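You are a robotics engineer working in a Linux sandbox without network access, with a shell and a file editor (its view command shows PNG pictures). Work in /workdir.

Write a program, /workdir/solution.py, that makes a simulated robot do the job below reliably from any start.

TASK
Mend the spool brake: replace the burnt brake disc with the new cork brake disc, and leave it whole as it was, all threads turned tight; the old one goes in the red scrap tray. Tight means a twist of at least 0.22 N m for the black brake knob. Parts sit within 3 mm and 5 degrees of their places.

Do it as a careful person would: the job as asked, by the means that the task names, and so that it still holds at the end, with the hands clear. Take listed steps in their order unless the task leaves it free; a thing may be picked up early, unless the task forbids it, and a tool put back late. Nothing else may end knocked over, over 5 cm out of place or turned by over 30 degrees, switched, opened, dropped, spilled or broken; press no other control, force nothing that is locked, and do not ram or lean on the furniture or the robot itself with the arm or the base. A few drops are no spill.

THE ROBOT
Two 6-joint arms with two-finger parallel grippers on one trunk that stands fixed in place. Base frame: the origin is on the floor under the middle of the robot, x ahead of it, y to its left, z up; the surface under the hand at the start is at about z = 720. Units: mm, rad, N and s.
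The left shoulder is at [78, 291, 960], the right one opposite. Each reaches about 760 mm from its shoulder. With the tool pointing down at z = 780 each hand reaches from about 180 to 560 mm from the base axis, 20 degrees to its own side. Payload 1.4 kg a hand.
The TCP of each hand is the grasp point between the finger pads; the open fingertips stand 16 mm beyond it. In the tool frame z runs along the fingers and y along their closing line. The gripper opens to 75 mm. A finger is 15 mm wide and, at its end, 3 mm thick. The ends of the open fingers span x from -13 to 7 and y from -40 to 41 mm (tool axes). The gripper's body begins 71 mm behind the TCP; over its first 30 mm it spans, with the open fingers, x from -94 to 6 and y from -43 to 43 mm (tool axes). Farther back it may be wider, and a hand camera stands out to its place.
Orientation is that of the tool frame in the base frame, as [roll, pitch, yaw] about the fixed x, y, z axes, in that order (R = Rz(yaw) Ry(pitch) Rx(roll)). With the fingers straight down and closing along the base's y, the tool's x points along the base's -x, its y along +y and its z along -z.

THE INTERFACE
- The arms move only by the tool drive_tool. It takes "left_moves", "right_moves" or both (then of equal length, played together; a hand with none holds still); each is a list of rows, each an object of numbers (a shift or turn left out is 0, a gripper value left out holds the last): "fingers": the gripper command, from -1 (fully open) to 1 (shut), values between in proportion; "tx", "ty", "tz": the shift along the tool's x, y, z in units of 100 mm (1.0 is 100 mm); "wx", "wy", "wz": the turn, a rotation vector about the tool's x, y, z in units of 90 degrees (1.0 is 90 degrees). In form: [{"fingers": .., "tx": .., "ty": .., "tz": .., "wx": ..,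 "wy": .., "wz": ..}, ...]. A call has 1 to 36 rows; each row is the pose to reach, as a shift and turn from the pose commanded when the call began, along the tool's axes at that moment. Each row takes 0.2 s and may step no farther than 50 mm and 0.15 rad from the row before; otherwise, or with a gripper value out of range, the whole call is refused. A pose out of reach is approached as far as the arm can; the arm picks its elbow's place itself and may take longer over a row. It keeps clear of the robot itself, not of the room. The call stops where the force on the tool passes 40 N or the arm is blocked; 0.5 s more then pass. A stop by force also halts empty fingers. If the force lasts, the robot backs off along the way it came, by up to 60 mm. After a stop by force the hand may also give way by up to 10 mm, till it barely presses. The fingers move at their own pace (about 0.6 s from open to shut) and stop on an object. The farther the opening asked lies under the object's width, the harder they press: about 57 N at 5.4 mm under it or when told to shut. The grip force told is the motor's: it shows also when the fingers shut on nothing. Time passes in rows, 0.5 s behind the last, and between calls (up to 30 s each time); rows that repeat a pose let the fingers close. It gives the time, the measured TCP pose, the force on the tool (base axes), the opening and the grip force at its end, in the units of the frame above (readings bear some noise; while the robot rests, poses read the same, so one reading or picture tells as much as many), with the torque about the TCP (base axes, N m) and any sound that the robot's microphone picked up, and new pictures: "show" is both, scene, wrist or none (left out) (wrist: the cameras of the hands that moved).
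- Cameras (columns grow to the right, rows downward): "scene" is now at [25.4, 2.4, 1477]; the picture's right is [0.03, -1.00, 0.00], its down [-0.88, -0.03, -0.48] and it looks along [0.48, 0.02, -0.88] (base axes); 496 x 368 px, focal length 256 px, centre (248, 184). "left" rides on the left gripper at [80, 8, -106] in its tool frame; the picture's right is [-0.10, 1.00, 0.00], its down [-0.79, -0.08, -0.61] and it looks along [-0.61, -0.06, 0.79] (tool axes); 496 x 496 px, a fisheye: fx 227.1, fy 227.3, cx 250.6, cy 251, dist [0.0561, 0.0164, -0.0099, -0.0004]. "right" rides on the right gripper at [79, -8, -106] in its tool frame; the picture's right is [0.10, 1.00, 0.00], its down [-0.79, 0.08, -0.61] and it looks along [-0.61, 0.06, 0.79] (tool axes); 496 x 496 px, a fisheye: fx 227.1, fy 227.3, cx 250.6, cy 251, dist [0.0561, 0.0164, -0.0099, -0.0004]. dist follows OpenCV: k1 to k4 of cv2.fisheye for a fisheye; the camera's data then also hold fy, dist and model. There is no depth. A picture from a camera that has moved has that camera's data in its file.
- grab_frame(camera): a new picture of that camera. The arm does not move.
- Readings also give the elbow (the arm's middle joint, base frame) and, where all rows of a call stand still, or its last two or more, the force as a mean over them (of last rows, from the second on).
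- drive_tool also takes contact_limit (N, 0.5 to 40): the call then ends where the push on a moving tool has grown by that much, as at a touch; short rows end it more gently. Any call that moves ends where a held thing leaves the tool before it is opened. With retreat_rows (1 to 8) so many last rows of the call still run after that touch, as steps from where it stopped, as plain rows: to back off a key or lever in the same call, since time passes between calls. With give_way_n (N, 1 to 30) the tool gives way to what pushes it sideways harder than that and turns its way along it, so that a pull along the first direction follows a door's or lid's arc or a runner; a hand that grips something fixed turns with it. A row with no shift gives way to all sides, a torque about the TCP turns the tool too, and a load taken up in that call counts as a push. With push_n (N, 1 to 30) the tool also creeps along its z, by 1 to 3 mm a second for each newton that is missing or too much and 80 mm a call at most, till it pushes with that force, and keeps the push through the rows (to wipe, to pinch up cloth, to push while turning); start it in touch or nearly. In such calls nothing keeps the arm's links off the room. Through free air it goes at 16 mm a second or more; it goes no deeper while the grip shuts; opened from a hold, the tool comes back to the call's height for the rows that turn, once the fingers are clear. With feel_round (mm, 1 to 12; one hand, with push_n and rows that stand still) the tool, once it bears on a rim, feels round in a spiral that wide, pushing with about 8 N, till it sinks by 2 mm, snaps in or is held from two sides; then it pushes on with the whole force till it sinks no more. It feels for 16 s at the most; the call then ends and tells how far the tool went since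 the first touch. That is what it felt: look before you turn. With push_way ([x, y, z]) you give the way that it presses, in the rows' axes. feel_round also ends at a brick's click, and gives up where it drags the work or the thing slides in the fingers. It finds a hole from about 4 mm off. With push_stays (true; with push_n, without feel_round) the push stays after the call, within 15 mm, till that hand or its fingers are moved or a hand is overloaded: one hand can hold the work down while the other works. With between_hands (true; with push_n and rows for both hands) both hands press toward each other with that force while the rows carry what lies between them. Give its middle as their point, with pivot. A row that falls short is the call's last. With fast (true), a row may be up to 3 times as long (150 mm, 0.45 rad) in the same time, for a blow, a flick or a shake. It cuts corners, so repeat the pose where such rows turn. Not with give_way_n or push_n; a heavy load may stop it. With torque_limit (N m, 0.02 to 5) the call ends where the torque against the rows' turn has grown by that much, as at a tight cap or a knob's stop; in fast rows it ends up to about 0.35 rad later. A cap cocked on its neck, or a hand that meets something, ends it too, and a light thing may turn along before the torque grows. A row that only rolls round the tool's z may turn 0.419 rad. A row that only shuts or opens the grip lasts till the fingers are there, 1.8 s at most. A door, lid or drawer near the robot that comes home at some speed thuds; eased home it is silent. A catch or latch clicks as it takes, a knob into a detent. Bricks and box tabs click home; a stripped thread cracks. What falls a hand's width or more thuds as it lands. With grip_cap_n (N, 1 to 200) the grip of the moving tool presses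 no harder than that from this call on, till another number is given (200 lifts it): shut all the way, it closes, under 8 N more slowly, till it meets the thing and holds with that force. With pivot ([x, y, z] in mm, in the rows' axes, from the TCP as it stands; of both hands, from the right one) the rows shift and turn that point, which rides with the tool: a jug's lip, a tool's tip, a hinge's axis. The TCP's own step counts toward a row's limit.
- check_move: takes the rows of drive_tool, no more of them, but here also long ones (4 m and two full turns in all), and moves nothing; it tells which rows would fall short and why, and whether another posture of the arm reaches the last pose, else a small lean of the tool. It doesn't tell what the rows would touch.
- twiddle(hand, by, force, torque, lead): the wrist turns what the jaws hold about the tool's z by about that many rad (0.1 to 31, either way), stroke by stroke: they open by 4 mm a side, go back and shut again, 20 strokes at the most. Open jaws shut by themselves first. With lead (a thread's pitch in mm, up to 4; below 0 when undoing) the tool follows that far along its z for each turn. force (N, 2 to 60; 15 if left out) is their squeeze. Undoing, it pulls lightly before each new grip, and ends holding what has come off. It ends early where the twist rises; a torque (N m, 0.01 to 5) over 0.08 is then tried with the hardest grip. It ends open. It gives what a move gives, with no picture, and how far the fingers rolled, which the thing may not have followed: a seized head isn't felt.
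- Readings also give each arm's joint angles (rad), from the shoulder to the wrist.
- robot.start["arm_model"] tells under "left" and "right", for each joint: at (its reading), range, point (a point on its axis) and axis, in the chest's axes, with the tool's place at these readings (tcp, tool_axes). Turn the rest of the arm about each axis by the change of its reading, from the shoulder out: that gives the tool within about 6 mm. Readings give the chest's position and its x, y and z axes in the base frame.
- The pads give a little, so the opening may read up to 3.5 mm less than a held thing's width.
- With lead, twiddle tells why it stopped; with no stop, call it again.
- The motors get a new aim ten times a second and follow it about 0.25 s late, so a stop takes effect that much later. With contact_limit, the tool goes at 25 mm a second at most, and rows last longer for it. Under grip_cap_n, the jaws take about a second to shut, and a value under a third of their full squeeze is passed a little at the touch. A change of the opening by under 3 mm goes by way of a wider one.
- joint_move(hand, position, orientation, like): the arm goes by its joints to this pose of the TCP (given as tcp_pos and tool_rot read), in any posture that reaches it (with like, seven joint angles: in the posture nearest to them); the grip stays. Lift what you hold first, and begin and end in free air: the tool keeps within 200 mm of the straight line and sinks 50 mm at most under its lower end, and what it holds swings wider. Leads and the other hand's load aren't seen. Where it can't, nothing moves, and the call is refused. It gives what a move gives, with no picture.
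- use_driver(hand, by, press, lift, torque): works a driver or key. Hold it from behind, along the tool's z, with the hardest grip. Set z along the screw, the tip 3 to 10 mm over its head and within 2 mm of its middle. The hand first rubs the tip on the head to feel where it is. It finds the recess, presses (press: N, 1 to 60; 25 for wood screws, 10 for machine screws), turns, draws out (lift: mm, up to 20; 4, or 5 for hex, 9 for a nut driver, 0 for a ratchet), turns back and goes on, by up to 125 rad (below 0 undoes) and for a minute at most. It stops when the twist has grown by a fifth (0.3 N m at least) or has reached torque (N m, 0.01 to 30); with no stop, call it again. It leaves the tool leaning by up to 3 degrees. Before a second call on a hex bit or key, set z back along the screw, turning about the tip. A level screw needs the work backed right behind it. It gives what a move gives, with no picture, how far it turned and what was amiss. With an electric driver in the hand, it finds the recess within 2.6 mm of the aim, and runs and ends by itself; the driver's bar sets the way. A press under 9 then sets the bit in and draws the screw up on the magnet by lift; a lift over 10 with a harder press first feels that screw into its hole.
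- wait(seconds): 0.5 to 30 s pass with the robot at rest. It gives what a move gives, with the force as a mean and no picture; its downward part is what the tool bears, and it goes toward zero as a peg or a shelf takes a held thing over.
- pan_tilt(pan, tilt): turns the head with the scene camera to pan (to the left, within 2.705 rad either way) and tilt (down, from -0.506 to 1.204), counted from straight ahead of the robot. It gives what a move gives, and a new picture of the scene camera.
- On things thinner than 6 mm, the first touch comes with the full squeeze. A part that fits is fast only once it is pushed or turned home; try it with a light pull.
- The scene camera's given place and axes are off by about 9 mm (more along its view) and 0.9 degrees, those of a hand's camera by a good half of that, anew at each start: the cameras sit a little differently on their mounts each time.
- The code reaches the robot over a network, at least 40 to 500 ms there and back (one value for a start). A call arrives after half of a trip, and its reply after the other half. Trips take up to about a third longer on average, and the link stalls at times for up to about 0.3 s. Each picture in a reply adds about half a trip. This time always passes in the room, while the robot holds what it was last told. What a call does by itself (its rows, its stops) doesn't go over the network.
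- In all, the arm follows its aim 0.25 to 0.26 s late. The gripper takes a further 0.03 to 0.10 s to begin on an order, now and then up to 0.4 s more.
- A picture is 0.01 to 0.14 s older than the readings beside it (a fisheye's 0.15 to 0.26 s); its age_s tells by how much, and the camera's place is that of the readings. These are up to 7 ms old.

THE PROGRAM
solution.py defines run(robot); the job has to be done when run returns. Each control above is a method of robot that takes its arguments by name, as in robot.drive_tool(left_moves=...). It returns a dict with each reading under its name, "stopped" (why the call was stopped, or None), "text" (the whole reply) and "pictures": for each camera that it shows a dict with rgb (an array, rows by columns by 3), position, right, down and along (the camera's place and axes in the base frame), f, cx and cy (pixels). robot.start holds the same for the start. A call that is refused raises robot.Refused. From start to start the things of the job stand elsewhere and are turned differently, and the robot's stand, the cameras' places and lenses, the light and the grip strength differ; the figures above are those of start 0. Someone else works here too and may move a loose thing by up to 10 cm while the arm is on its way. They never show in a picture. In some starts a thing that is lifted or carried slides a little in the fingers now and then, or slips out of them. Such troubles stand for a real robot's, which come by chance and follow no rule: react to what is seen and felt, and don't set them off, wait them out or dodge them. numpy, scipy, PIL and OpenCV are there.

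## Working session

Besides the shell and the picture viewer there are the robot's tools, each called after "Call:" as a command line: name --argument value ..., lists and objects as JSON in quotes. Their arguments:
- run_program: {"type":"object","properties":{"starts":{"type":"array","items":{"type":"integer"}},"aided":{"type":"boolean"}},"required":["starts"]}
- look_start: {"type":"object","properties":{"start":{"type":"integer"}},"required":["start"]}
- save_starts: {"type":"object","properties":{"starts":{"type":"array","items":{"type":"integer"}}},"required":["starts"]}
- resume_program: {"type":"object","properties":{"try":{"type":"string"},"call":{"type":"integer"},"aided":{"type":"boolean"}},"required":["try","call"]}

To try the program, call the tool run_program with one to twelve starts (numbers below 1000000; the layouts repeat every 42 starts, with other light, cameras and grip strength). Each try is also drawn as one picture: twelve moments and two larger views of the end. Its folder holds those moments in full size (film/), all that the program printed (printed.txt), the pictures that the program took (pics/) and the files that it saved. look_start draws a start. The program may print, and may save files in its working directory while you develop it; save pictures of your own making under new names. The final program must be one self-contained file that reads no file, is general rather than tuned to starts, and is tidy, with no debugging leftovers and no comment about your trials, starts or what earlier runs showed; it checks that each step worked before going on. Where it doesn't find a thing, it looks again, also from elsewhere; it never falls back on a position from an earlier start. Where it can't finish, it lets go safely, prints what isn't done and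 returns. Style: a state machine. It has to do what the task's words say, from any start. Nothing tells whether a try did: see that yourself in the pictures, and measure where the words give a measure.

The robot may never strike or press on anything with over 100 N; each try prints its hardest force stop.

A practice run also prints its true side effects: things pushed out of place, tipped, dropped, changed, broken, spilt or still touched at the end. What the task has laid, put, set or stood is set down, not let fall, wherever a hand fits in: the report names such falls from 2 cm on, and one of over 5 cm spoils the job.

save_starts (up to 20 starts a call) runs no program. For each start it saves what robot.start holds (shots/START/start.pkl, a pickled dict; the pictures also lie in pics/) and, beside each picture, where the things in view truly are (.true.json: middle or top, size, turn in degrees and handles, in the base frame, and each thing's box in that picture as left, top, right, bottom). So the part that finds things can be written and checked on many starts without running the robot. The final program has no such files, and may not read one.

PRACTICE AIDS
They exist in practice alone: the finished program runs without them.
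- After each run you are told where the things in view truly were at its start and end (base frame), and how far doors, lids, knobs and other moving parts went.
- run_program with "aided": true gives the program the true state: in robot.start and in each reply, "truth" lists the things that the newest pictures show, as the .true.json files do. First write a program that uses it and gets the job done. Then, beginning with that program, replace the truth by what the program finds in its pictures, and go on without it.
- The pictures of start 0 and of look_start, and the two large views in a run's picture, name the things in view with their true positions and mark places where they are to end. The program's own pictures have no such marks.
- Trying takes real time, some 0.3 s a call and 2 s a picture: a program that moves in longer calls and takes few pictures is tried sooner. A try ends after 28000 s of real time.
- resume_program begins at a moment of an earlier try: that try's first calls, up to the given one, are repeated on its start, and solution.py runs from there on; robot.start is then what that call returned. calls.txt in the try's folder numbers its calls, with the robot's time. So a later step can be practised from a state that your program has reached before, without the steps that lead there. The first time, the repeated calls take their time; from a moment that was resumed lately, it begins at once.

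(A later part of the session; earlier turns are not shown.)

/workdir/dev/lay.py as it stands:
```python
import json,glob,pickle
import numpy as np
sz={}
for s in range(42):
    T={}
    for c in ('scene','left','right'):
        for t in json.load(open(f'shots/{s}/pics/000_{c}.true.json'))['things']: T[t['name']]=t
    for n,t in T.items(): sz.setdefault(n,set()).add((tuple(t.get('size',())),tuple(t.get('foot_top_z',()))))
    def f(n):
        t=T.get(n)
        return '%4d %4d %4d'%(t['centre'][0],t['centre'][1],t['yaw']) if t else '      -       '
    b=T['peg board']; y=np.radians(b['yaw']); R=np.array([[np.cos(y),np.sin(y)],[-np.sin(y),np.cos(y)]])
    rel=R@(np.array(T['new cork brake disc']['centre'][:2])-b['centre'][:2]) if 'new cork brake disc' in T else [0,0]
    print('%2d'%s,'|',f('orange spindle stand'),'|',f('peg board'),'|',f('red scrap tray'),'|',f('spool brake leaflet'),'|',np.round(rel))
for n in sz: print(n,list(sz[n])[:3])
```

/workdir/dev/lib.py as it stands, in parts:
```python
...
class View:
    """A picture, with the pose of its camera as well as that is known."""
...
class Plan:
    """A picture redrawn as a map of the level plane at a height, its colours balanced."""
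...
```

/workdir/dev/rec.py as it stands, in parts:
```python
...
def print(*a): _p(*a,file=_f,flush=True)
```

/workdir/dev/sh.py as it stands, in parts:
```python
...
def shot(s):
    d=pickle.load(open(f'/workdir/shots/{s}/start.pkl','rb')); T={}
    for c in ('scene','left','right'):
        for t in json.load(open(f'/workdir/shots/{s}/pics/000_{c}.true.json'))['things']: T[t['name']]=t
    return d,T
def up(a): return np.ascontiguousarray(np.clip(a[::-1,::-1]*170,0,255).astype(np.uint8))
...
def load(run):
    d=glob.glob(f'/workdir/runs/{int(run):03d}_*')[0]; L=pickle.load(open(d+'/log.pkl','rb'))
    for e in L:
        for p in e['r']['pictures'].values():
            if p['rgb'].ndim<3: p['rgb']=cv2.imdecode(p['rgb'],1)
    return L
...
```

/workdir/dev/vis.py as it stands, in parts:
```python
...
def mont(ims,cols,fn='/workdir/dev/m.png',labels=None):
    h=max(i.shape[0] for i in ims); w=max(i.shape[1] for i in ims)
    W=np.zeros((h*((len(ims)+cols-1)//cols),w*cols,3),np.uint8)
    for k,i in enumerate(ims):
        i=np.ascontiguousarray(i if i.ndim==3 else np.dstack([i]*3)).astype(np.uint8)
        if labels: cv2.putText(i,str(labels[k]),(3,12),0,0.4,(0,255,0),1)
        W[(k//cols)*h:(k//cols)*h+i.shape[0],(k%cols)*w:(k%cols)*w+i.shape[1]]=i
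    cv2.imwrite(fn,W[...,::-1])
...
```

```bash
cd /workdir; cat src/30_stand.py src/50_hand.py; cat dev/rec.py dev/sh.py dev/vis.py
```

```text
# ---------------------------------------------------------------- finding the stand

TABLE = 720.0
PLATE_HALF, PLATE_HEIGHT, PLATE_BEVEL = 70.0, 12.0, 2.0
BOLTS = np.array([[x, y, 14.5] for x in (-56, 56) for y in (-56, 56)])


def slab_outline(eye, half, height, bevel, count=15):
    """Silhouette of a rectangular slab with rounded edges, seen from a point of its frame."""
    points, along, outward = [], [], []
    for side in range(4):
        normal, tangent = heading(side * np.pi / 2), heading((side + 1) * np.pi / 2)
        depth, length = half[side % 2], half[1 - side % 2] - 10
        core = normal * (depth - bevel) + UP * (bevel if eye @ normal > depth else height - bevel)
        out = unit(np.cross(tangent, core - eye))
        out *= np.sign(out @ normal)
        points.append(core + bevel * out + np.linspace(-length, length, count)[:, None] * tangent)
        along.append(np.tile(tangent, (count, 1)))
        outward.append(np.tile(out, (count, 1)))
    return np.vstack(points), np.vstack(along), np.vstack(outward)


def find_bolt(view, pixel, radius):
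    """Middle of a steel bolt head on the orange plate, or None."""
    span = int(radius + 5)
    offsets = np.stack(np.meshgrid(*[np.arange(-span, span + 1.0)] * 2), -1).reshape(-1, 2)
    distance = np.linalg.norm(offsets, axis=1)
    inner, rim = distance < radius + 1, (distance > radius + 1) & (distance < radius + 2.5)
    for _ in range(3):
        spots = pixel + offsets
        red, blue = (view.sample(view.rgb[..., k], spots) for k in (0, 2))
        colour = (red - blue) / (red + 1)
        plate = np.median(colour[rim])
        weight = np.clip((1 - colour[inner] / max(plate, 0.1)) * 2 - 0.4, 0, 1)
        if plate < 0.4 or weight.sum() < 0.25 * radius ** 2:
            return None
        pixel = weight @ spots[inner] / weight.sum()
    clear = view.shows(spots[rim]).all() and np.percentile(red[rim], 8) > 0.55 * np.median(red[rim])
    return pixel if clear else None


def fit_slab(view, frame, shape, image, floor, reaches, bolts=()):
    """A slab's pose in the camera's frame, and how many outline points on each side bear it out.

    The guess may be well off sideways, as the hand's pose and the slab's place both are unsure."""
    guess = inverse(view.frame) @ frame
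    spread = np.array([15, 15, 8, 0.05, 0.05, 0.1])
    change = np.zeros(6)
    for reach in reaches:
        seen = guess @ nudge(change)
        points, along, outward = slab_outline(inverse(seen)[:3, 3], *shape)
        axes = seen[:3, :3].T
        pixels, normals = view.normals(carry(seen, points), along @ axes, outward @ axes)
        spots, good = view.edges(image, pixels, normals, reach, floor)
        good &= view.shows(spots + 2 * normals) & view.shows(spots - 2 * normals)
        good &= view.sample(view.bright, spots + 3 * normals) > 0.4 * np.median(view.bright)
        heads = []
        for bolt in bolts if reach < 6 else ():
            middle = carry(seen, bolt)
            pixel = find_bolt(view, view.project(middle), 8 * view.focal[0] / np.linalg.norm(middle))
            if pixel is not None:
                heads.append((bolt, pixel))

        def misfit(values):
            moved = guess @ nudge(values)
            outline = ((view.project(carry(moved, points)) - spots) * normals).sum(1)[good]
            return np.concatenate([outline] + [view.project(carry(moved, bolt)) - pixel
                                               for bolt, pixel in heads for _ in range(2)])

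        change = robust_fit(misfit, change, spread, max(0.5, reach / 5))
    good[good] = np.abs(misfit(change)[:good.sum()]) < 0.8
    return guess @ nudge(change), good.reshape(4, -1).sum(1)


def fit_stand(view, frame, reaches=(24, 12, 6, 3, 3)):
    """The stand's pose in the camera's frame, or None."""
    shape = ((PLATE_HALF, PLATE_HALF), PLATE_HEIGHT, PLATE_BEVEL)
    seen, support = fit_slab(view, frame, shape, view.rgb[..., 2] - view.rgb[..., 0], 7, reaches, BOLTS)
    return seen if support.sum() >= 24 and np.sort(support)[1] >= 4 else None


# ---------------------------------------------------------------- an arm with its hand

class Trouble(Exception):
    """A step did not work."""


class Hand:
    """Poses are true ones: the readings, corrected by what the hand's camera last saw."""

    def __init__(self, robot, side):
        self.robot, self.side = robot, side
        start = robot.start
        chest = pose(start["chest position"],
                     Rotation.from_matrix(np.array(start["chest axes"]).T).as_matrix())
        self.arm = Kinematics(start["arm_model"][side], chest)
        self.take(start)
        self.command = self.reading
        self.offset, self.tilt = np.zeros(3), np.eye(3)
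        self.mount = inverse(self.reading) @ View(start["pictures"][side]).frame

    def take(self, reply):
        self.reply = reply
        axes = Rotation.from_euler("xyz", reply[self.side + "_tool_rot"]).as_matrix()
        self.reading = pose(reply[self.side + "_tcp_pos"], axes)
        self.width = reply[self.side + "_width"]
        self.force = np.array(reply[self.side + "_ft_force"])
        self.moment = np.array(reply[self.side + "_moment"])

    @property
    def pose(self):
        return pose(self.reading[:3, 3] + self.offset, self.tilt @ self.reading[:3, :3])

    @property
    def aim(self):
        return pose(self.command[:3, 3] + self.offset, self.tilt @ self.command[:3, :3])

    def as_read(self, frame):
        return pose(frame[:3, 3] - self.offset, self.tilt.T @ frame[:3, :3])

    def reaches(self, *frames):
        return all(self.arm.solve(self.as_read(frame)) is not None for frame in frames)

    def correct(self, camera):
        """Takes in the camera's true pose."""
        true = camera @ inverse(self.mount)
        self.offset = true[:3, 3] - self.reading[:3, 3]
        self.tilt = true[:3, :3] @ self.reading[:3, :3].T

    def drive(self, frames, opening=None, **options):
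        """Runs through the poses; tells why it stopped, if it did."""
        frames = [self.as_read(frame) for frame in frames]
        for first in range(0, len(frames), 36):
            batch, rows = frames[first:first + 36], []
            for frame in batch:
                step = inverse(self.command) @ frame
                values = np.r_[step[:3, 3] / 100, turn_vector(step[:3, :3]) / (90 * DEG)]
                rows.append(dict(zip(("tx", "ty", "tz", "wx", "wy", "wz"), values.tolist())))
                if opening is not None:
                    rows[-1]["fingers"] = float(np.clip(1 - opening / 37.5, -1, 1))
            self.take(self.robot.drive_tool(**{self.side + "_moves": rows}, **options))
            if self.reply["stopped"]:
                self.command = self.reading
                return self.reply["stopped"]
            self.command = batch[-1]
        return None

    def go(self, *stations, step=35.0, rest=0, **options):
        frames, last = [], self.aim
        for station in stations:
            frames += line(last, station, step)
            last = station
        return self.drive(frames + [last] * rest, **options)

    def view(self):
        view = View(self.reply["pictures"][self.side], self.pose @ self.mount)
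        hide_fingers(view, self.mount, self.width)
        return view

    def look(self, *stations, **options):
        """Moves, comes to rest and takes a picture."""
        self.go(*stations, rest=2, show="wrist", **options)
        return self.view()


import pickle
np.set_printoptions(precision=1,suppress=True,linewidth=200)
LOG=[]; TRUTH={}
def _pack(r):
    r=dict(r); r['pictures']={k:dict(p,rgb=cv2.imencode('.png',np.asarray(p['rgb']))[1]) for k,p in (r.get('pictures') or {}).items()}; return r
class Rec:
    def __init__(s,robot):
        s._r=robot; s.start=robot.start; s.Refused=robot.Refused; s._t(robot.start); LOG.append(dict(call='start',kw={},r=_pack(robot.start)))
    def _t(s,r):
        for t in r.get('truth') or []: TRUTH[t['name']]=t
    def __getattr__(s,n):
        def f(**kw):
            r=getattr(s._r,n)(**kw); s._t(r); LOG.append(dict(call=n,kw=kw,r=_pack(r))); return r
        return f
_view=Hand.view
def _v(self,*a,**k):
    v=_view(self,*a,**k); LOG[-1].update(side=self.side,frame=v.frame.copy(),mount=self.mount.copy(),width=self.width); return v
Hand.view=_v
def tr(n):
    t=[v for k,v in TRUTH.items() if n in k and 'centre' in v]; return t[0] if t else None
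def trs(n):
    t=tr(n); return ([int(x) for x in t['centre']],int(t['yaw']),t['tilt']) if t else None
def run(robot):
    try: main(Rec(robot))
    finally: pickle.dump(LOG,open('log.pkl','wb'))
_p=print; _f=open('out.txt','w')
def print(*a): _p(*a,file=_f,flush=True)
from lib import *
import pickle,json
from vis import mont,zoom
np.set_printoptions(precision=2,suppress=True,linewidth=200)
def shot(s):
    d=pickle.load(open(f'/workdir/shots/{s}/start.pkl','rb')); T={}
    for c in ('scene','left','right'):
        for t in json.load(open(f'/workdir/shots/{s}/pics/000_{c}.true.json'))['things']: T[t['name']]=t
    return d,T
def up(a): return np.ascontiguousarray(np.clip(a[::-1,::-1]*170,0,255).astype(np.uint8))
import glob
def load(run):
    d=glob.glob(f'/workdir/runs/{int(run):03d}_*')[0]; L=pickle.load(open(d+'/log.pkl','rb'))
    for e in L:
        for p in e['r']['pictures'].values():
            if p['rgb'].ndim<3: p['rgb']=cv2.imdecode(p['rgb'],1)
    return L
def hview(e):
    v=View(e['r']['pictures'][e['side']],e['frame']); hide_fingers(v,e['mount'],e['width']); return v
from base import *
import cv2
from scipy import ndimage as ndi
from scipy.optimize import least_squares
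class Cam:
    def __init__(s,p):
        s.rgb=np.asarray(p['rgb']); s.f=np.array([p['f'],p.get('fy',p['f'])]); s.c=np.array([p['cx'],p['cy']]); s.k=np.array(p['dist']) if 'dist' in p else None
        s.pos=np.array(p['position'],float); s.R=Rot.from_matrix(np.array([p['right'],p['down'],p['along']]).T).as_matrix()
    def proj(s,X):
        X=np.asarray(X,float)
        if s.k is None: return X[...,:2]/X[...,2:]*s.f+s.c
        r=np.hypot(X[...,0],X[...,1])+1e-9; t=np.arctan2(r,X[...,2]); t2=t*t
        td=t*(1+t2*(s.k[0]+t2*(s.k[1]+t2*(s.k[2]+t2*s.k[3]))))
        return X[...,:2]*(td/r)[...,None]*s.f+s.c
    def ray(s,uv):
        m=(np.asarray(uv,float)-s.c)/s.f
        if s.k is None: d=np.concatenate([m,np.ones(m.shape[:-1]+(1,))],-1); return d/np.linalg.norm(d,axis=-1,keepdims=True)
        td=np.linalg.norm(m,axis=-1)+1e-9; t=td.copy()
        for i in range(8):
            t2=t*t; t=td/(1+t2*(s.k[0]+t2*(s.k[1]+t2*(s.k[2]+t2*s.k[3]))))
        return np.concatenate([m*(np.sin(t)/td)[...,None],np.cos(t)[...,None]],-1)
    def w2p(s,X): return s.proj((np.asarray(X,float)-s.pos)@s.R)
    def plane(s,uv,z):
        d=s.ray(uv)@s.R.T; return s.pos+d*((z-s.pos[2])/d[...,2])[...,None]
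def mont(ims,cols,fn='/workdir/dev/m.png',labels=None):
    h=max(i.shape[0] for i in ims); w=max(i.shape[1] for i in ims)
    W=np.zeros((h*((len(ims)+cols-1)//cols),w*cols,3),np.uint8)
    for k,i in enumerate(ims):
        i=np.ascontiguousarray(i if i.ndim==3 else np.dstack([i]*3)).astype(np.uint8)
        if labels: cv2.putText(i,str(labels[k]),(3,12),0,0.4,(0,255,0),1)
        W[(k//cols)*h:(k//cols)*h+i.shape[0],(k%cols)*w:(k%cols)*w+i.shape[1]]=i
    cv2.imwrite(fn,W[...,::-1])
def zoom(rgb,c,half,sc,pts=None,gain=1.0):
    M=np.array([[sc,0,(half-c[0])*sc],[0,sc,(half-c[1])*sc]],float)
    im=cv2.warpAffine(rgb,M,(int(2*half*sc),)*2,flags=cv2.INTER_CUBIC)
    if gain!=1: im=(255*(im/255.)**(1/gain)).astype(np.uint8)
    for P,col in (pts or []):
        for p in np.reshape(P,(-1,2)):
            q=M[:,:2]@p+M[:,2]
            if np.all(np.abs(q)<1e4): cv2.circle(im,(int(round(q[0])),int(round(q[1]))),1,col,-1)
    return im
def find_edges(img,uv,n,reach,floor):
    """strongest rise of img along n; returns offset, strength"""
    s=np.arange(-reach-2,reach+2.01,0.5); t=np.c_[-n[:,1],n[:,0]]
    prof=0
    for a in (-1,0,1):
        P=uv[:,None]+s[None,:,None]*n[:,None]+a*t[:,None]
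        prof=prof+ndi.map_coordinates(img,[P[...,1],P[...,0]],order=1,mode='nearest')/3
    g=ndi.gaussian_filter1d(prof,1.5,axis=1,order=1,mode='nearest')*2
    w=g*np.exp(-0.5*(s/(reach*1.0))**2); w[:,:4]=w[:,-4:]=-1e9
    peak=(g>=np.roll(g,1,1))&(g>np.roll(g,-1,1)); w[~peak]=-1e9
    k=np.clip(w.argmax(1),1,len(s)-2); i=np.arange(len(uv)); a,b,c=g[i,k-1],g[i,k],g[i,k+1]
    off=s[k]+0.5*np.clip(0.5*(a-c)/np.minimum(a-2*b+c,-1e-9),-1,1)
    return off,(w[i,k]>-1e8)&(b>floor),b
```

View /workdir/start0/pics/000_scene.png

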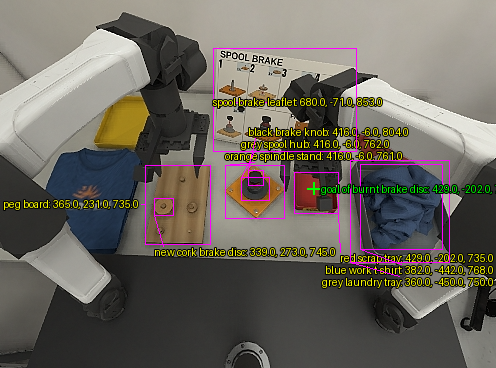

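```bash
cd /workdir; cat dev/e3.py dev/e2.py; python3 dev/lay.py; ls runs/*; nproc; free -m
```

```text
MOUNT=np.array([[0.09536426968541285, -0.7875479957870558, -0.6088298698315977, 78.73668890988651], [0.9954417394845133, 0.07617456623274262, 0.05738622440360362, -10.669973447416606], [0.0011829452291148067, -0.6115272600555479, 0.7912224787311973, -110.82955545122302], [0.0, 0.0, 0.0, 1.0]])
AM={'left': {'at': [0.48031, 0.185, 0.0, 1.44286, 1.51058, 1.56521, 0.47909], 'range': [[-2.58309, 3.01942], [-1.53589, 2.05949], [0.0, 0.0], [0.03491, 3.05433], [-1.53589, 1.53589], [0.03491, 3.10669], [-2.05949, 2.05949]], 'point': [[60.0, 300.0, -40.9], [77.7, 290.7, 0.0], [77.7, 290.7, 0.0], [120.8, 268.3, 259.5], [340.8, 153.7, 305.4], [376.0, 135.4, 231.5], [341.0, 153.4, 196.1]], 'axis': [[0.0, 0.0, -1.0], [0.462, 0.8869, 0.0], [0.0, 0.0, 0.0], [0.462, 0.8869, 0.0], [0.462, 0.8869, 0.0], [0.8869, -0.462, 0.003], [-0.0001, 0.0063, 1.0]], 'slides': [False, False, False, False, False, False, False], 'tcp': [297.0, 152.6, 65.1], 'tool_axes': [[-1.0, 0.0012, -0.0001], [0.0012, 1.0, -0.0063], [0.0001, -0.0063, -1.0]]}, 'right': {'at': [0.54699, 0.28257, 0.0, 1.59418, 1.27968, 1.56713, 0.54053], 'range': [[-2.58309, 3.01942], [-1.53589, 2.05949], [0.0, 0.0], [0.03491, 3.05433], [-1.53589, 1.53589], [0.03491, 3.10669], [-2.05949, 2.05949]], 'point': [[60.0, -300.0, -40.9], [77.1, -289.6, 0.0], [77.1, -289.6, 0.0], [139.9, -251.3, 253.5], [354.9, -120.4, 237.0], [387.7, -100.4, 162.4], [353.5, -121.1, 127.7]], 'axis': [[0.0, 0.0, 1.0], [-0.5202, 0.8541, 0.0], [0.0, 0.0, 0.0], [-0.5202, 0.8541, 0.0], [-0.5202, 0.8541, 0.0], [-0.854, -0.5201, 0.0148], [-0.0145, -0.0046, -0.9999]], 'slides': [False, False, False, False, False, False, False], 'tcp': [307.6, -122.0, -2.6], 'tool_axes':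 [[-0.9999, -0.0064, 0.0145], [-0.0065, 1.0, -0.0045], [-0.0145, -0.0046, -0.9999]]}}
def main(robot):
    print(robot.start.keys()); robot.start.setdefault('arm_model',AM)
    H=Hand(robot,'right'); H.mount=MOUNT; H.offset=np.array([-7,3,4.6]); H.tilt=turn(np.array([2.6,-2,-3.9])*DEG)
    S=pose([416,-5.5,720],turn([0,0,-130*DEG])); C=S[:3,3]
    LEAN=15*DEG
    def grip(z,c=C,dy=0,lean=LEAN): 
        A=tool_axes(H.arm.bearing(c)+dy,lean); return pose(np.r_[c[:2],z]-A@FINGERTIP,A)
    def see(v):
        s=fit_stand(v,S)
        if s is None: print('no stand'); return
        H.correct(S@inverse(s))
    def servo(T,n=3,**k):
        aim=T
        for i in range(n):
            via=swung(shifted(aim,12*UP+6*T[:3,1]),T[:3,3],UP*0.03)
            see(H.look(via,aim,step=6,**k)); e=T[:3,3]-H.pose[:3,3]; w=turn_vector(T[:3,:3]@H.pose[:3,:3].T)
            aim=pose(H.aim[:3,3]+e,turn(w)@H.aim[:3,:3])
        print('  servo',e,w/DEG,H.offset)
        return aim
    def st(s,n): print(s,len(LOG),H.reply['stopped'],'tip',carry(H.pose,FINGERTIP),'aim',carry(H.aim,FINGERTIP),'w',H.width,'F',H.force,trs(n),[l for l in H.reply['text'].split('\n') if not l.startswith(('left','right_','chest','head','clock','right joints'))])
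    def put(c,z,n,zt=850):
        see(H.look(grip(zt),grip(zt,c),grip(z+25,c))); st('hover',n)
        see(H.look(grip(z-6,c),step=5)); st('down',n)
        see(H.look(opening=75)); st('open',n); see(H.look(grip(z+30,c),step=10)); st('left',n); H.go(grip(850,c),grip(850))
    def take(z,n):
        a=servo(grip(z+30),opening=75); see(H.look(raised(a,-30),step=6)); st('around',n)
        H.drive([H.aim]*3,opening=0); see(H.look()); st('shut',n); see(H.look(grip(830),step=8)); st('lifted',n)
    put([300,-60],729,'knob')
    take(784,'bush'); put([300,-130],724,'bush')
    take(760,'hub'); put([280,40],736,'hub')
    see(H.look(grip(840))); st('bare','burnt'); print(tr('burnt'))
    H.look(grip(770,C-70*heading(H.arm.bearing(C)),0,35*DEG)); H.look(grip(840))
    take(737,'burnt'); put([429,-202],723.5,'burnt')
    see(H.look(grip(820))); H.look(grip(770,C-70*heading(H.arm.bearing(C)),0,35*DEG)); st('side','burnt'); H.look(grip(840))
def main(robot):
    H=Hand(robot,'right'); O=Hand(robot,'left')
    t=tr('spindle'); S=pose(t['centre'][:2]+[720],turn([0,0,t['yaw']*DEG])); C=S[:3,3]
    O.go(pose([280,330,980],tool_axes(0,0)))
    yaw=H.arm.bearing(C); LEAN=15*DEG
    def grip(z,dy=0,c=C): 
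        A=tool_axes(yaw+dy,LEAN); return pose(np.r_[c[:2],z]-A@FINGERTIP,A)
    v=H.look(grip(880))
    H.mount,sh=fit_mount([v,View(robot.start['pictures']['right'])],H.mount,75); print('mount',H.mount[:3,3],sh)
    def see(v):
        s=fit_stand(v,S)
        if s is None: print('no stand'); return
        H.correct(S@inverse(s))
    def servo(T,n=3):
        aim=T
        for i in range(n):
            via=swung(shifted(aim,12*UP+6*T[:3,1]),T[:3,3],UP*0.03)
            see(H.look(via,aim,step=6)); e=T[:3,3]-H.pose[:3,3]; w=turn_vector(T[:3,:3]@H.pose[:3,:3].T); print('  servo',e,w/DEG,H.offset)
            aim=pose(H.aim[:3,3]+e,turn(w)@H.aim[:3,:3])
        return aim
    def st(s): print(s,H.reply['stopped'],'tip',carry(H.pose,FINGERTIP)-C,'aim',carry(H.aim,FINGERTIP)-C,'w',H.width,'F',H.force,'M',H.moment*100,trs('knob'),[l for l in H.reply['text'].split('\n') if not l.startswith(('left','right_','chest','head','clock','right joints'))])
    see(H.look())
    a=servo(grip(825),4)
    A=45*DEG; offs=[]
    for dy in (A,0,-A):
        see(H.look(grip(825,dy))); offs.append(np.r_[H.offset,turn_vector(H.tilt)]); print('station',H.offset,turn_vector(H.tilt)/DEG)
    co=np.polyfit([A,0,-A],np.array(offs),2)
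    def G(z,dy):
        o=co[0]*dy*dy+co[1]*dy+co[2]; T=grip(z,dy)
        return pose(T[:3,3]-o[:3]+H.offset,H.tilt@turn(o[3:]).T@T[:3,:3])
    z=801
    see(H.look(G(z,-A),step=6,opening=60)); st('down')
    for i in range(36):
        H.drive([G(z,-A)]*3,opening=0); 
        if i<2: see(H.look()); st('shut')
        H.drive([G(z,d) for d in np.linspace(-A,A,13)[1:]])
        see(H.look()); st('turned'); z0=H.pose[2,3]
        see(H.look(G(z+10,A),step=4)); st('   pull')
        if H.pose[2,3]-z0>4: break
        H.drive([G(z+5,A),G(z,A)]); H.drive([G(z,A)]*2,opening=58)
        H.drive([G(z,d) for d in np.linspace(A,-A,13)[1:]]); z=801+tr('knob')['centre'][2]-804
    see(H.look(raised(H.aim,30),step=8)); st('up')
 0 |  416   -6 -130 |  365  231  -89 |  429 -202  -93 |  680  -71 -100 | [-42. -25.]
 1 |  416  -15  -98 |  456  172  -91 |  421 -221  -97 |       -        | [-44. -25.]
 2 |  418  -90  -85 |  458  107  -91 |  473 -280  -58 |       -        | [-44. -25.]
 3 |  480  -98  -52 |  475  137  -93 |  467 -321  -79 |       -        | [-43. -25.]
 4 |  467 -103  -91 |  393  152  -95 |  418 -285  -82 |  683   41  -82 | [-43. -26.]
 5 |  402  -81  -52 |  379  131  -91 |  520 -312  -74 |       -        | [-44. -25.]
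 6 |  455  -86 -109 |  437  183  -86 |  464 -272  -91 |       -        | [-44. -25.]
 7 |  349 -138  -49 |  326   80  -88 |  291 -396  -92 |  615 -123  -82 | [-43. -25.]
 8 |  522   24  -73 |  424  224  -92 |  398 -220 -108 |       -        | [-43. -26.]
 9 |  246  -76  -65 |  288  156 -101 |  248 -291  -87 |  641  -12  -92 | [-43. -25.]
10 |  363 -107  -97 |  334  109  -84 |  255 -296  -94 |  651  -49  -89 | [-43. -25.]
11 |  470  -10 -113 |  406  240  -88 |  440 -204  -89 |  719  -15  -93 | [-44. -24.]
12 |  419  199   -9 |  257  388  -42 |  615   88  -33 |       -        | [-42. -25.]
13 |  428  -10  -56 |  391  228 -100 |  478 -239  -89 |  723  -63  -94 | [-42. -25.]
14 |  365 -142  -95 |  273   69  -89 |  251 -333  -97 |  623 -122  -98 | [-42. -25.]
15 |  452  207  -44 |  262  383  -42 |  603   75  -62 |  687  394  -43 | [-42. -25.]
16 |  405  -87 -115 |  324  140  -89 |  300 -333  -88 |  694  -88 -105 | [-42. -25.]
17 |  500 -134 -112 |  475  135  -90 |  404 -339  -95 |       -        | [-43. -25.]
18 |  489   27  -62 |  386  236  -89 |  363 -167  -89 |  735   44  -98 | [-42. -25.]
19 |  368  -62  -77 |  312  141  -90 |  357 -262 -117 |  620 -217  -98 | [-43. -25.]
20 |  359  -96  -51 |  348  133  -86 |  322 -329  -79 |  639 -189  -81 | [-43. -24.]
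21 |  322    6  -59 |  385  214  -95 |  433 -219  -83 |  679  -83 -101 | [-43. -25.]
22 |  457  -32 -128 |  449  182  -89 |  444 -251  -91 |       -        | [-42. -24.]
23 |  355 -154  -81 |  337   98  -89 |  308 -337  -97 |  641 -112  -81 | [-43. -25.]
24 |  431   -5 -109 |  462  211  -83 |  448 -200 -114 |       -        | [-43. -25.]
25 |  327  -76  -83 |  343  126  -95 |  288 -307  -89 |       -        | [-43. -25.]
26 |  354   -7  -87 |  395  215  -95 |  351 -199 -113 |  689   83  -84 | [-43. -25.]
27 |  465    0  -72 |  484  212  -86 |  488 -206 -106 |       -        | [-43. -25.]
28 |  491  -71  -48 |  505  176  -92 |  452 -258  -91 |       -        | [-43. -25.]
29 |  422  -89 -115 |  339  137  -89 |  410 -279  -98 |  673 -127  -98 | [-42. -25.]
30 |  414  -92  -45 |  387  146  -88 |  377 -301 -110 |       -        | [-43. -26.]
31 |  380 -114 -134 |  330  108  -95 |  363 -328 -102 |  664  -44 -104 | [-43. -25.]
32 |  378  -45 -113 |  282  171  -95 |  327 -254  -71 |  618   26  -85 | [-43. -25.]
33 |  403  167    2 |  246  372  -45 |  560   27  -43 |  583  418  -46 | [-42. -25.]
34 |  451   64  -58 |  480  296  -92 |  409 -147 -107 |  745  105  -86 | [-42. -25.]
35 |  408   32  -75 |  376  227  -89 |  295 -154  -77 |  666  -68  -78 | [-43. -24.]
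36 |  359  -52 -136 |  384  177  -96 |  335 -263  -97 |  666   52  -89 | [-43. -26.]
37 |  454 -112  -69 |  479  112  -85 |  474 -303  -86 |       -        | [-42. -25.]
38 |  321  -49  -97 |  322  138  -90 |  312 -271  -97 |  629  -17 -106 | [-43. -25.]
39 |  469 -102  -73 |  483  117  -93 |  401 -286  -91 |       -        | [-43. -25.]
40 |  455  -94 -111 |  440  130  -87 |  469 -299 -109 |  707  -73  -86 | [-43. -25.]
41 |  364  -94  -49 |  299  126  -99 |  406 -337 -100 |  589  -19  -87 | [-43. -25.]
orange spindle stand [((140.0, 140.0, 81.0), (720.0, 801.0))]
new cork brake disc [((56.0, 56.0, 6.0), (742.0, 748.0))]
grey spool hub [((90.0, 90.0, 36.0), (744.0, 780.0))]
red spring bush [((32.0, 32.0, 12.0), (780.0, 792.0))]
black brake knob [((44.0, 44.0, 24.0), (792.0, 816.0))]
brake scrap [((124.0, 154.0), ())]
red scrap tray [((130.0, 160.0, 30.0), (720.0, 750.0))]
peg board [((170.0, 270.0, 30.0), (720.0, 750.0))]
blue work t-shirt [((), ())]
spool brake leaflet [((420.0, 193.0, 265.0), (720.0, 985.0))]
grey laundry tray [((310.0, 240.0, 60.0), (720.0, 780.0))]
folded blue t-shirt [((286.0, 372.0, 20.0), (716.0, 742.0)), ((286.0, 372.0, 20.0), (740.0, 759.0))]
red towel [((), ())]
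runs/004_start0:
calls.txt
film.png
printed.txt
solution.py

runs/005_start0:
calls.txt
film.png
log.pkl
printed.txt
solution.py

runs/006_start0:
calls.txt
film.png
log.pkl
printed.txt
solution.py

runs/007_start0:
calls.txt
film.png
out.txt
printed.txt
solution.py

runs/008_start0:
calls.txt
film.png
log.pkl
out.txt
printed.txt
solution.py

runs/009_start9:
pics

runs/010_start12:
calls.txt
film
film.png
log.pkl
out.txt
pics
printed.txt
solution.py

runs/011_start12:
calls.txt
film
film.png
log.pkl
out.txt
pics
printed.txt
probe.pkl
solution.py
2
               total        used        free      shared  buff/cache   available
Mem:            3987         252        3798          13         120        3734
Swap:              0           0           0
```

```bash
cd /workdir/dev; cat base.py; cat ../runs/008_start0/out.txt | cut -c1-260; cat > a14.py <<'E'
from sh import *
L=pickle.load(open('/workdir/runs/008_start0/log.pkl','rb'))
print(len(L),L[0].keys(),L[0]['r'].keys())
ims=[np.asarray(e['r']['pictures']['right']['rgb']) for e in L]
print(L[3]['r']['text'])
idx=[0,1,2,3,4,8,9,10,11,12,13,14]
mont([ims[i][60:440,60:440] for i in idx],4,labels=idx)
E
python3 a14.py
```

```text
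import numpy as np, pickle
from scipy.spatial.transform import Rotation as Rot
def Rm(r): return Rot.from_euler('xyz',r).as_matrix()
def rv(v): return Rot.from_rotvec(v).as_matrix()
def logR(R): return Rot.from_matrix(R).as_rotvec()
def down(yaw=0,pitch=0):
    return rv([0,0,yaw])@rv([0,-pitch,0])@np.diag([-1.,1,-1])
LOG=[]
class Dev:
    def __init__(s,robot):
        s.robot=robot; s.r=robot.start
        s.cmd={h:(np.array(s.r[h+'_tcp_pos']),Rm(s.r[h+'_tool_rot'])) for h in ('left','right')}
        LOG.append(dict(tag='start',r=s.r))
    def rows(s,h,poses,fingers=None):
        p0,R0=s.cmd[h]; rows=[]
        for p,R in poses:
            row=dict(zip(('tx','ty','tz','wx','wy','wz'),map(float,[*(R0.T@(p-p0)/100),*(logR(R0.T@R)/(np.pi/2))])))
            if fingers is not None: row['fingers']=fingers
            rows.append(row)
        return rows
    def play(s,h,poses,fingers=None,tag='',**kw):
        r=s.robot.drive_tool(**{h+'_moves':s.rows(h,poses,fingers)},**kw); s.r=r
        s.cmd[h]=poses[-1]
        LOG.append(dict(tag=tag,h=h,cmd=poses[-1],r=r))
        return r
    def move(s,h,p,R,fingers=None,hold=1,step=30,**kw):
        p=np.array(p,float); p0,R0=s.cmd[h]; w=logR(R0.T@R)
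        n=int(max(np.linalg.norm(p-p0)/step,np.linalg.norm(w)/0.1))+1
        return s.play(h,[(p0+(p-p0)*i/n,R0@rv(w*i/n)) for i in range(1,n+1)]+[(p,R)]*hold,fingers,**kw)
    def save(s): pickle.dump(LOG,open('log.pkl','wb'))
def radial(h,p): return np.arctan2(p[1]-(300 if h=='left' else -300),p[0]-60)
dict_keys(['stopped', 'text', 'clock', 'left_tcp_pos', 'left_tool_rot', 'left_ft_force', 'left_mean force', 'left_moment', 'left_width', 'left_grip_force', 'left_joint angles', 'left_elbow', 'right_tcp_pos', 'right_tool_rot', 'right_ft_force', 'right_mean forc
hover 1 None tip [298.8 -62.3 761. ] aim [296.3 -64.2 754.5] w 41.5 F [ 1.1 -0.3  0.5] ([303.0, -56.0, 763.0], 167.0, 1) []
down 2 None tip [300.9 -59.4 730.4] aim [300.1 -60.6 723.2] w 41.5 F [-0.8 -1.3  2.2] ([305.0, -53.0, 732.0], 167.0, 1) []
no stand
open 3 None tip [301.6 -59.  729. ] aim [300.1 -60.6 723.2] w 74.8 F [-0.7 -0.9  0.4] ([305.0, -53.0, 732.0], 167.0, 0) []
left 4 None tip [300.3 -58.2 760.2] aim [299.8 -59.1 758.6] w 74.8 F [ 0.6 -0.9 -0.8] ([305.0, -53.0, 732.0], 167.0, 0) []
  servo [ 1.1 -0.8 -0.4] [ 0.   0.2 -0.1] [-8.5  4.8  4.7]
around 9 None tip [417.   -5.4 784.4] aim [415.4 -10.6 775.4] w 74.8 F [ 0.1 -0.2  0.8] ([416.0, -5.0, 786.0], -130.0, 0) []
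shut 11 None tip [417.1  -5.6 783.4] aim [415.5 -10.6 775.2] w 47.4 F [-1.7 -0.5  0.1] ([416.0, -5.0, 786.0], -130.0, 0) []
lifted 12 None tip [416.4  -6.9 827.7] aim [417.7  -6.5 829.7] w 47.4 F [ 0.4 -0.8 -0.8] ([414.0, -7.0, 830.0], -130.0, 0) []
no stand
hover 13 None tip [ 302.6 -124.9  756.9] aim [ 300. -130.  749.] w 47.4 F [-0.7 -0.4  3.8] ([301.0, -125.0, 762.0], -133.0, 0) []
no stand
down 14 stopped in row 9 (right hand): the force on the tool passed its limit at 41 N (the readings are from after the stop); the commanded pose is now the measured one tip [ 301.3 -125.7  757.1] aim [ 301.3 -125.7  757.1] w 47.4 F [ 0.5 -0.9  0.5] ([300.0, -1
open 15 None tip [ 278.3 -135.5  771.3] aim [ 278.2 -135.7  771.3] w 74.8 F [0.3 1.1 1.4] ([300.0, -125.0, 762.0], -133.0, 0) ['stops so far: 1, the hardest at 41 N']
no stand
left 16 None tip [ 298.8 -130.4  753.5] aim [ 300. -130.  754.] w 74.8 F [-1.9  0.6  1.9] ([300.0, -125.0, 762.0], -133.0, 0) ['stops so far: 1, the hardest at 41 N']
  servo [-1.7 -1.3 -0.5] [-0.1  0.5  0. ] [-8.2  4.2  4.9]
around 21 None tip [416.9  -5.7 759.8] aim [415.6  -7.6 759. ] w 74.8 F [0.7 0.3 0.6] ([300.0, -125.0, 738.0], -133.0, 0) ['stops so far: 1, the hardest at 41 N']
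shut 23 None tip [416.3  -6.  758.8] aim [416.   -7.9 758.5] w 15.8 F [-0.7 -0.2  0.7] ([300.0, -125.0, 738.0], -133.0, 0) ['stops so far: 1, the hardest at 41 N']
no stand
lifted 24 None tip [394.4 -23.5 768.9] aim [416.   -5.5 830. ] w 15.8 F [ -0.7   1.  -18.1] ([300.0, -125.0, 738.0], -133.0, 0) ['stops so far: 1, the hardest at 41 N']
no stand
hover 25 None tip [269.   27.7 771.4] aim [280.  40. 761.] w 15.4 F [-4.8 -0.2  9.9] ([300.0, -125.0, 738.0], -133.0, 0) ['stops so far: 1, the hardest at 41 N']
no stand
down 26 None tip [268.8  27.5 770.6] aim [280.  40. 730.] w 15.4 F [-6.5 -3.7 25.2] ([300.0, -125.0, 738.0], -133.0, 0) ['stops so far: 1, the hardest at 41 N']
no stand
open 27 None tip [275.3  51.  747. ] aim [280.  40. 730.] w 74.2 F [-3.5  1.7  9.2] ([300.0, -125.0, 738.0], -133.0, 0) ['stops so far: 1, the hardest at 41 N']
no stand
left 28 None tip [278.3  41.7 761.8] aim [280.  40. 766.] w 74.4 F [ 0.3  1.8 -1.1] ([300.0, -125.0, 738.0], -133.0, 0) ['stops so far: 1, the hardest at 41 N']
no stand
bare 30 None tip [416.4  -4.9 840.7] aim [416.   -5.5 840. ] w 74.4 F [-0.3 -0.2  0.9] ([261.0, 23.0, 753.0], -112.0, 8) ['stops so far: 1, the hardest at 41 N']
{'name': 'burnt brake disc', 'centre': [261.0, 23.0, 753.0], 'size': [56.0, 56.0, 6.0], 'yaw': -112.0, 'tilt': 8, 'foot_top_z': [745.0, 762.0]}
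no stand
no stand
no stand
  servo [0.6 0.1 0.4] [ 0.1  0.2 -0.1] [-7.8  3.8  4. ]
no stand
around 36 None tip [415.2  -6.5 737.9] aim [415.2  -6.4 737.3] w 74.4 F [-1.2  0.2  0. ] ([261.0, 23.0, 753.0], -112.0, 8) ['stops so far: 1, the hardest at 41 N']
no stand
shut 38 None tip [415.1  -6.6 736.4] aim [415.2  -6.4 737.3] w 0.0 F [-1.2 -0.7  0.4] ([261.0, 23.0, 753.0], -112.0, 8) ['stops so far: 1, the hardest at 41 N']
no stand
lifted 39 None tip [415.3  -7.2 821.7] aim [416.   -5.5 830. ] w 0.0 F [-0.5  0.5 -0.8] ([261.0, 23.0, 753.0], -112.0, 8) ['stops so far: 1, the hardest at 41 N']
no stand
hover 40 None tip [ 432.3 -202.5  748.1] aim [ 429.  -202.   748.5] w 0.0 F [0.3 0.3 0.2] ([261.0, 23.0, 753.0], -112.0, 8) ['stops so far: 1, the hardest at 41 N']
no stand
down 41 None tip [ 431.1 -202.   726.2] aim [ 429.  -202.   717.5] w 0.0 F [-1.   0.1  6.4] ([261.0, 23.0, 753.0], -112.0, 8) ['stops so far: 1, the hardest at 41 N']
no stand
open 42 None tip [ 438.3 -200.6  727. ] aim [ 429.  -202.   717.5] w 74.9 F [-0.8 -1.   5.6] ([261.0, 23.0, 753.0], -112.0, 8) ['stops so far: 1, the hardest at 41 N']
no stand
left 43 None tip [ 428.4 -202.8  747.4] aim [ 429.  -202.   753.5] w 75.0 F [ 0.4 -0.6 -0.6] ([261.0, 23.0, 753.0], -112.0, 8) ['stops so far: 1, the hardest at 41 N']
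no stand
side 46 None tip [361.1 -50.6 762.7] aim [362.1 -50.1 770. ] w 75.0 F [ 0.6  1.3 -1.2] ([261.0, 23.0, 753.0], -112.0, 8) ['stops so far: 1, the hardest at 41 N']
47 dict_keys(['call', 'kw', 'r', 'side', 'frame', 'mount', 'width']) dict_keys(['stopped', 'text', 'clock', 'left_tcp_pos', 'left_tool_rot', 'left_ft_force', 'left_mean force', 'left_moment', 'left_width', 'left_grip_force', 'left_joint angles', 'left_elbow', 'right_tcp_pos', 'right_tool_rot', 'right_ft_force', 'right_mean force', 'right_moment', 'right_width', 'right_grip_force', 'right_joint angles', 'right_elbow', "right joints allow a turn about the tool's z of", 'chest position', 'chest axes', 'head pan, tilt', 'truth', 'pictures'])Traceback (most recent call last):
  File "/workdir/dev/a14.py", line 4, in <module>
    ims=[np.asarray(e['r']['pictures']['right']['rgb']) for e in L]
                    ~~~~~~~~~~~~~~~~~~^^^^^^^^^
KeyError: 'right'
```

View /workdir/dev/m.png

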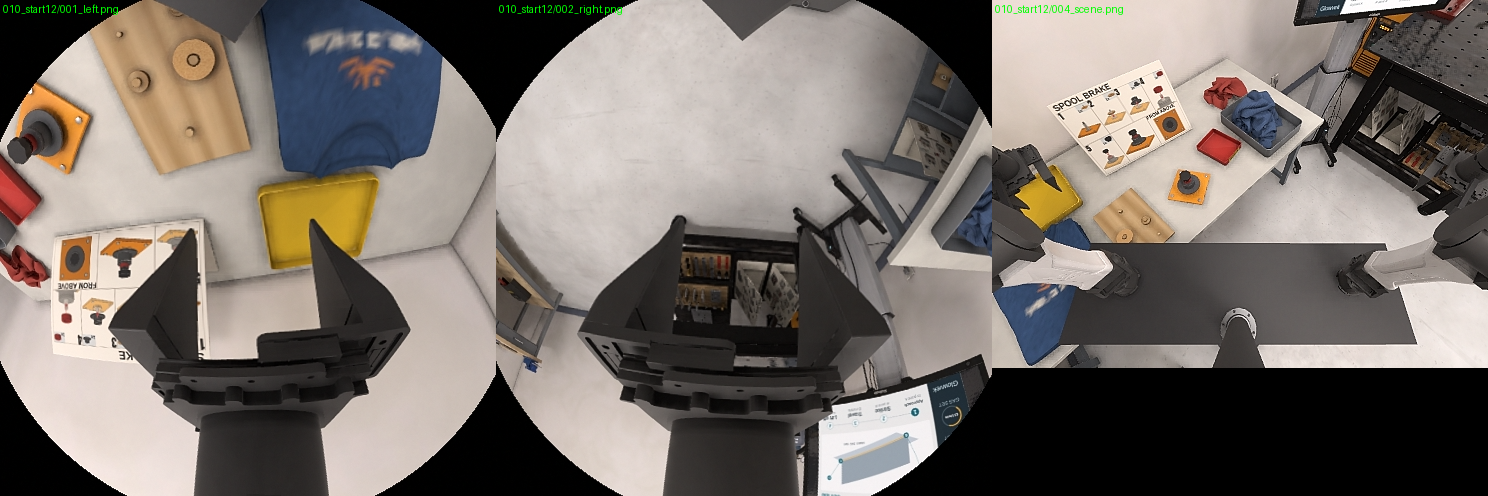

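```bash
cd /workdir/dev; cat > a14.py <<'E'
from sh import *
L=pickle.load(open('/workdir/runs/008_start0/log.pkl','rb'))
idx=[i for i,e in enumerate(L) if 'right' in e['r']['pictures']]
print(idx); print(L[3]['r']['text'])
idx=idx[:16]
mont([np.asarray(L[i]['r']['pictures']['right']['rgb'])[20:360,70:440] for i in idx],4,labels=idx)
E
python3 a14.py
```

```text
[0, 1, 2, 3, 5, 6, 7, 8, 10, 11, 12, 13, 14, 15, 17, 18, 19, 20, 22, 23, 24, 25, 26, 27, 29, 30, 31, 32, 33, 34, 35, 37, 38, 39, 40, 41, 42, 44, 45, 46]
clock: 353.3
left_tcp_pos: [278.6, 330.0, 980.1]
left_tool_rot: [3.141, -0.002, 3.142]
left_ft_force: [0.3, -0.6, 0.0]
left_mean force: [0.14, 0.42, -0.03]
left_moment: [-0.01, 0.02, 0.01]
left_width: 75.1
left_grip_force: 0.1
left_joint angles: [-0.113, -0.028, 0.0, 1.852, 1.319, 1.571, -0.113]
left_elbow: [71.2, 302.8, 1221.1]
right_tcp_pos: [307.4, -60.8, 770.5]
right_tool_rot: [-3.128, 0.206, -2.279]
right_ft_force: [0.6, -0.9, -0.8]
right_mean force: [0.08, -0.09, -0.76]
right_moment: [-0.01, -0.02, -0.01]
right_width: 74.8
right_grip_force: 0.1
right_joint angles: [0.777, 0.532, 0.0, 2.033, 0.372, 1.567, -0.084]
right_elbow: [170.1, -196.9, 1184.5]
right joints allow a turn about the tool's z of: [2.269, -1.92]
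chest position: [0.0, 0.1, 960.0]
chest axes: [[1.0, 0.0, 0.0], [0.0, 1.0, 0.0], [0.0, 0.0, 1.0]]
head pan, tilt: [0.035, 1.068]
```

View /workdir/dev/m.png

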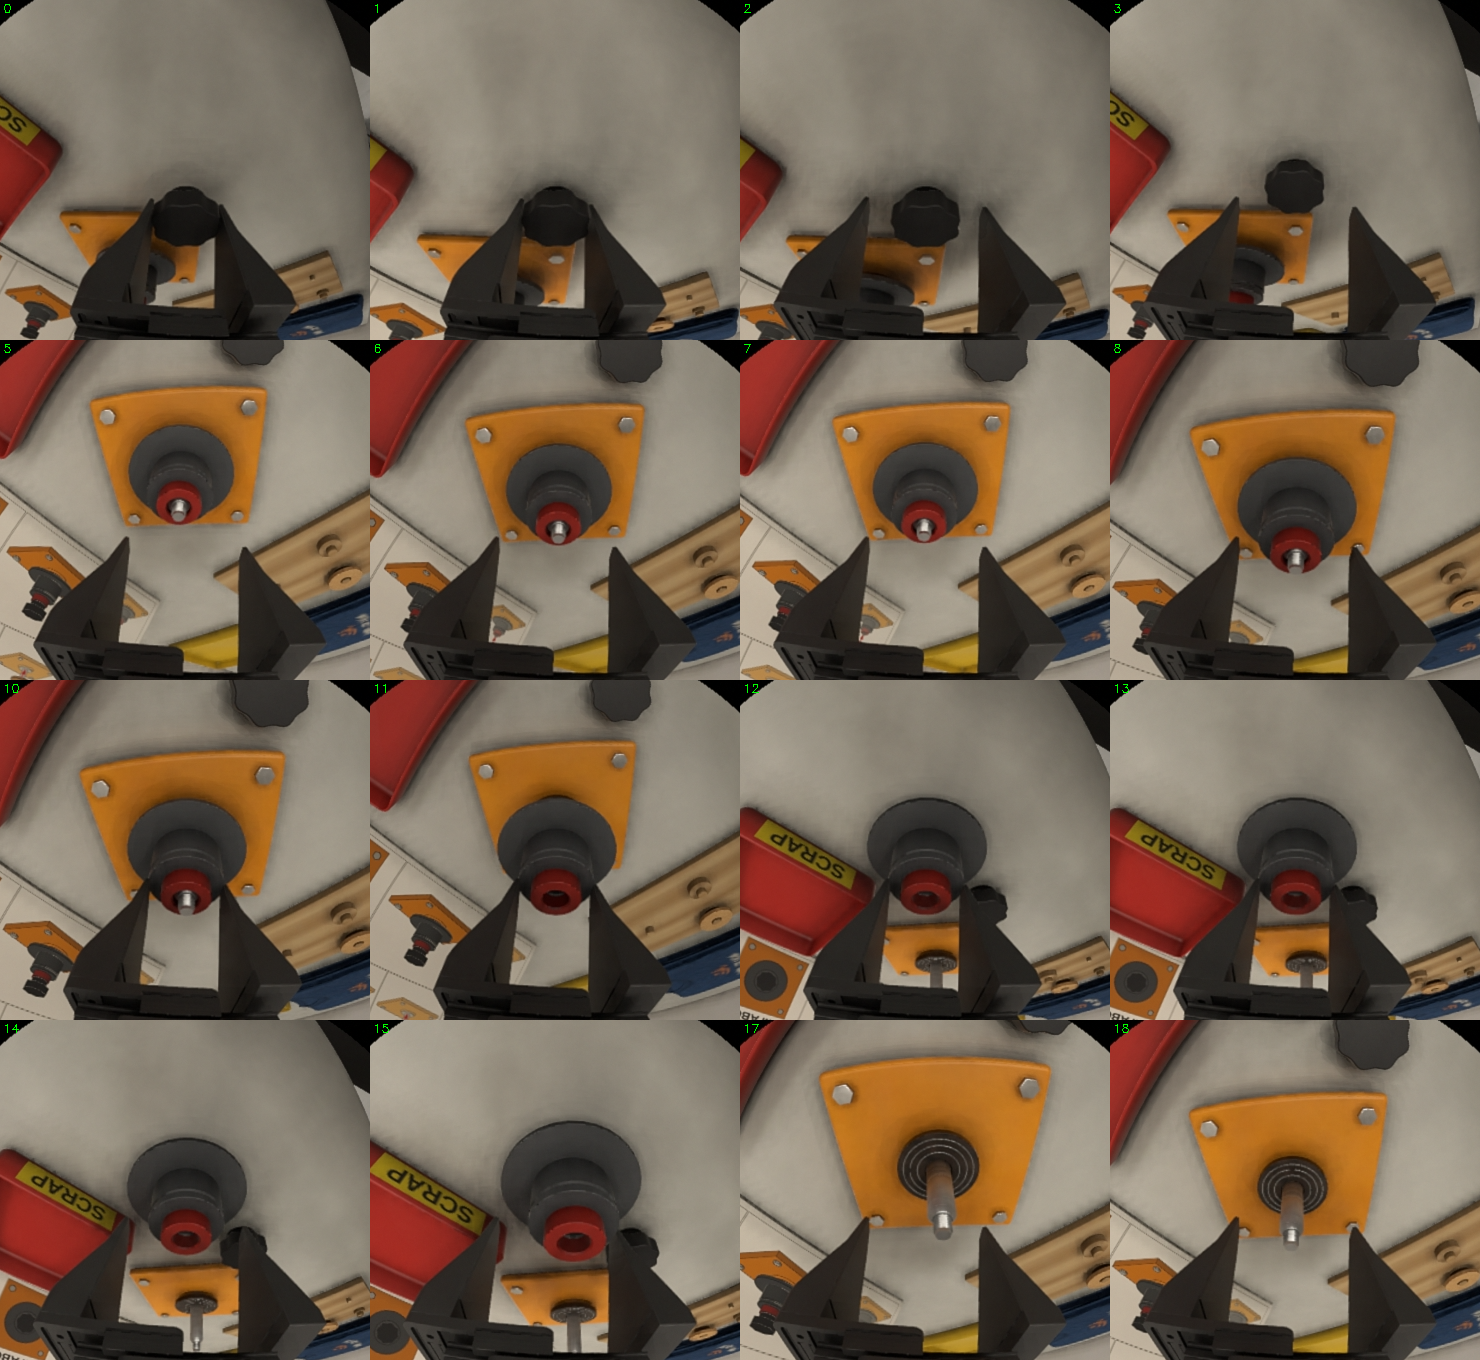

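```bash
cd /workdir/dev; cat > a15.py <<'E'
from sh import *
import sys
ims=[];lab=[]
for s in range(int(sys.argv[1]),int(sys.argv[2])):
    d,T=shot(s); v=View(d['pictures']['scene']); P=Plan(v,(450,0),550,720,3.0)
    im=up(P.rgb)[50:-60]; ims.append(im); lab.append(s)
mont(ims,5,labels=lab)
E
python3 a15.py 0 25
```

```text
(no output)
```

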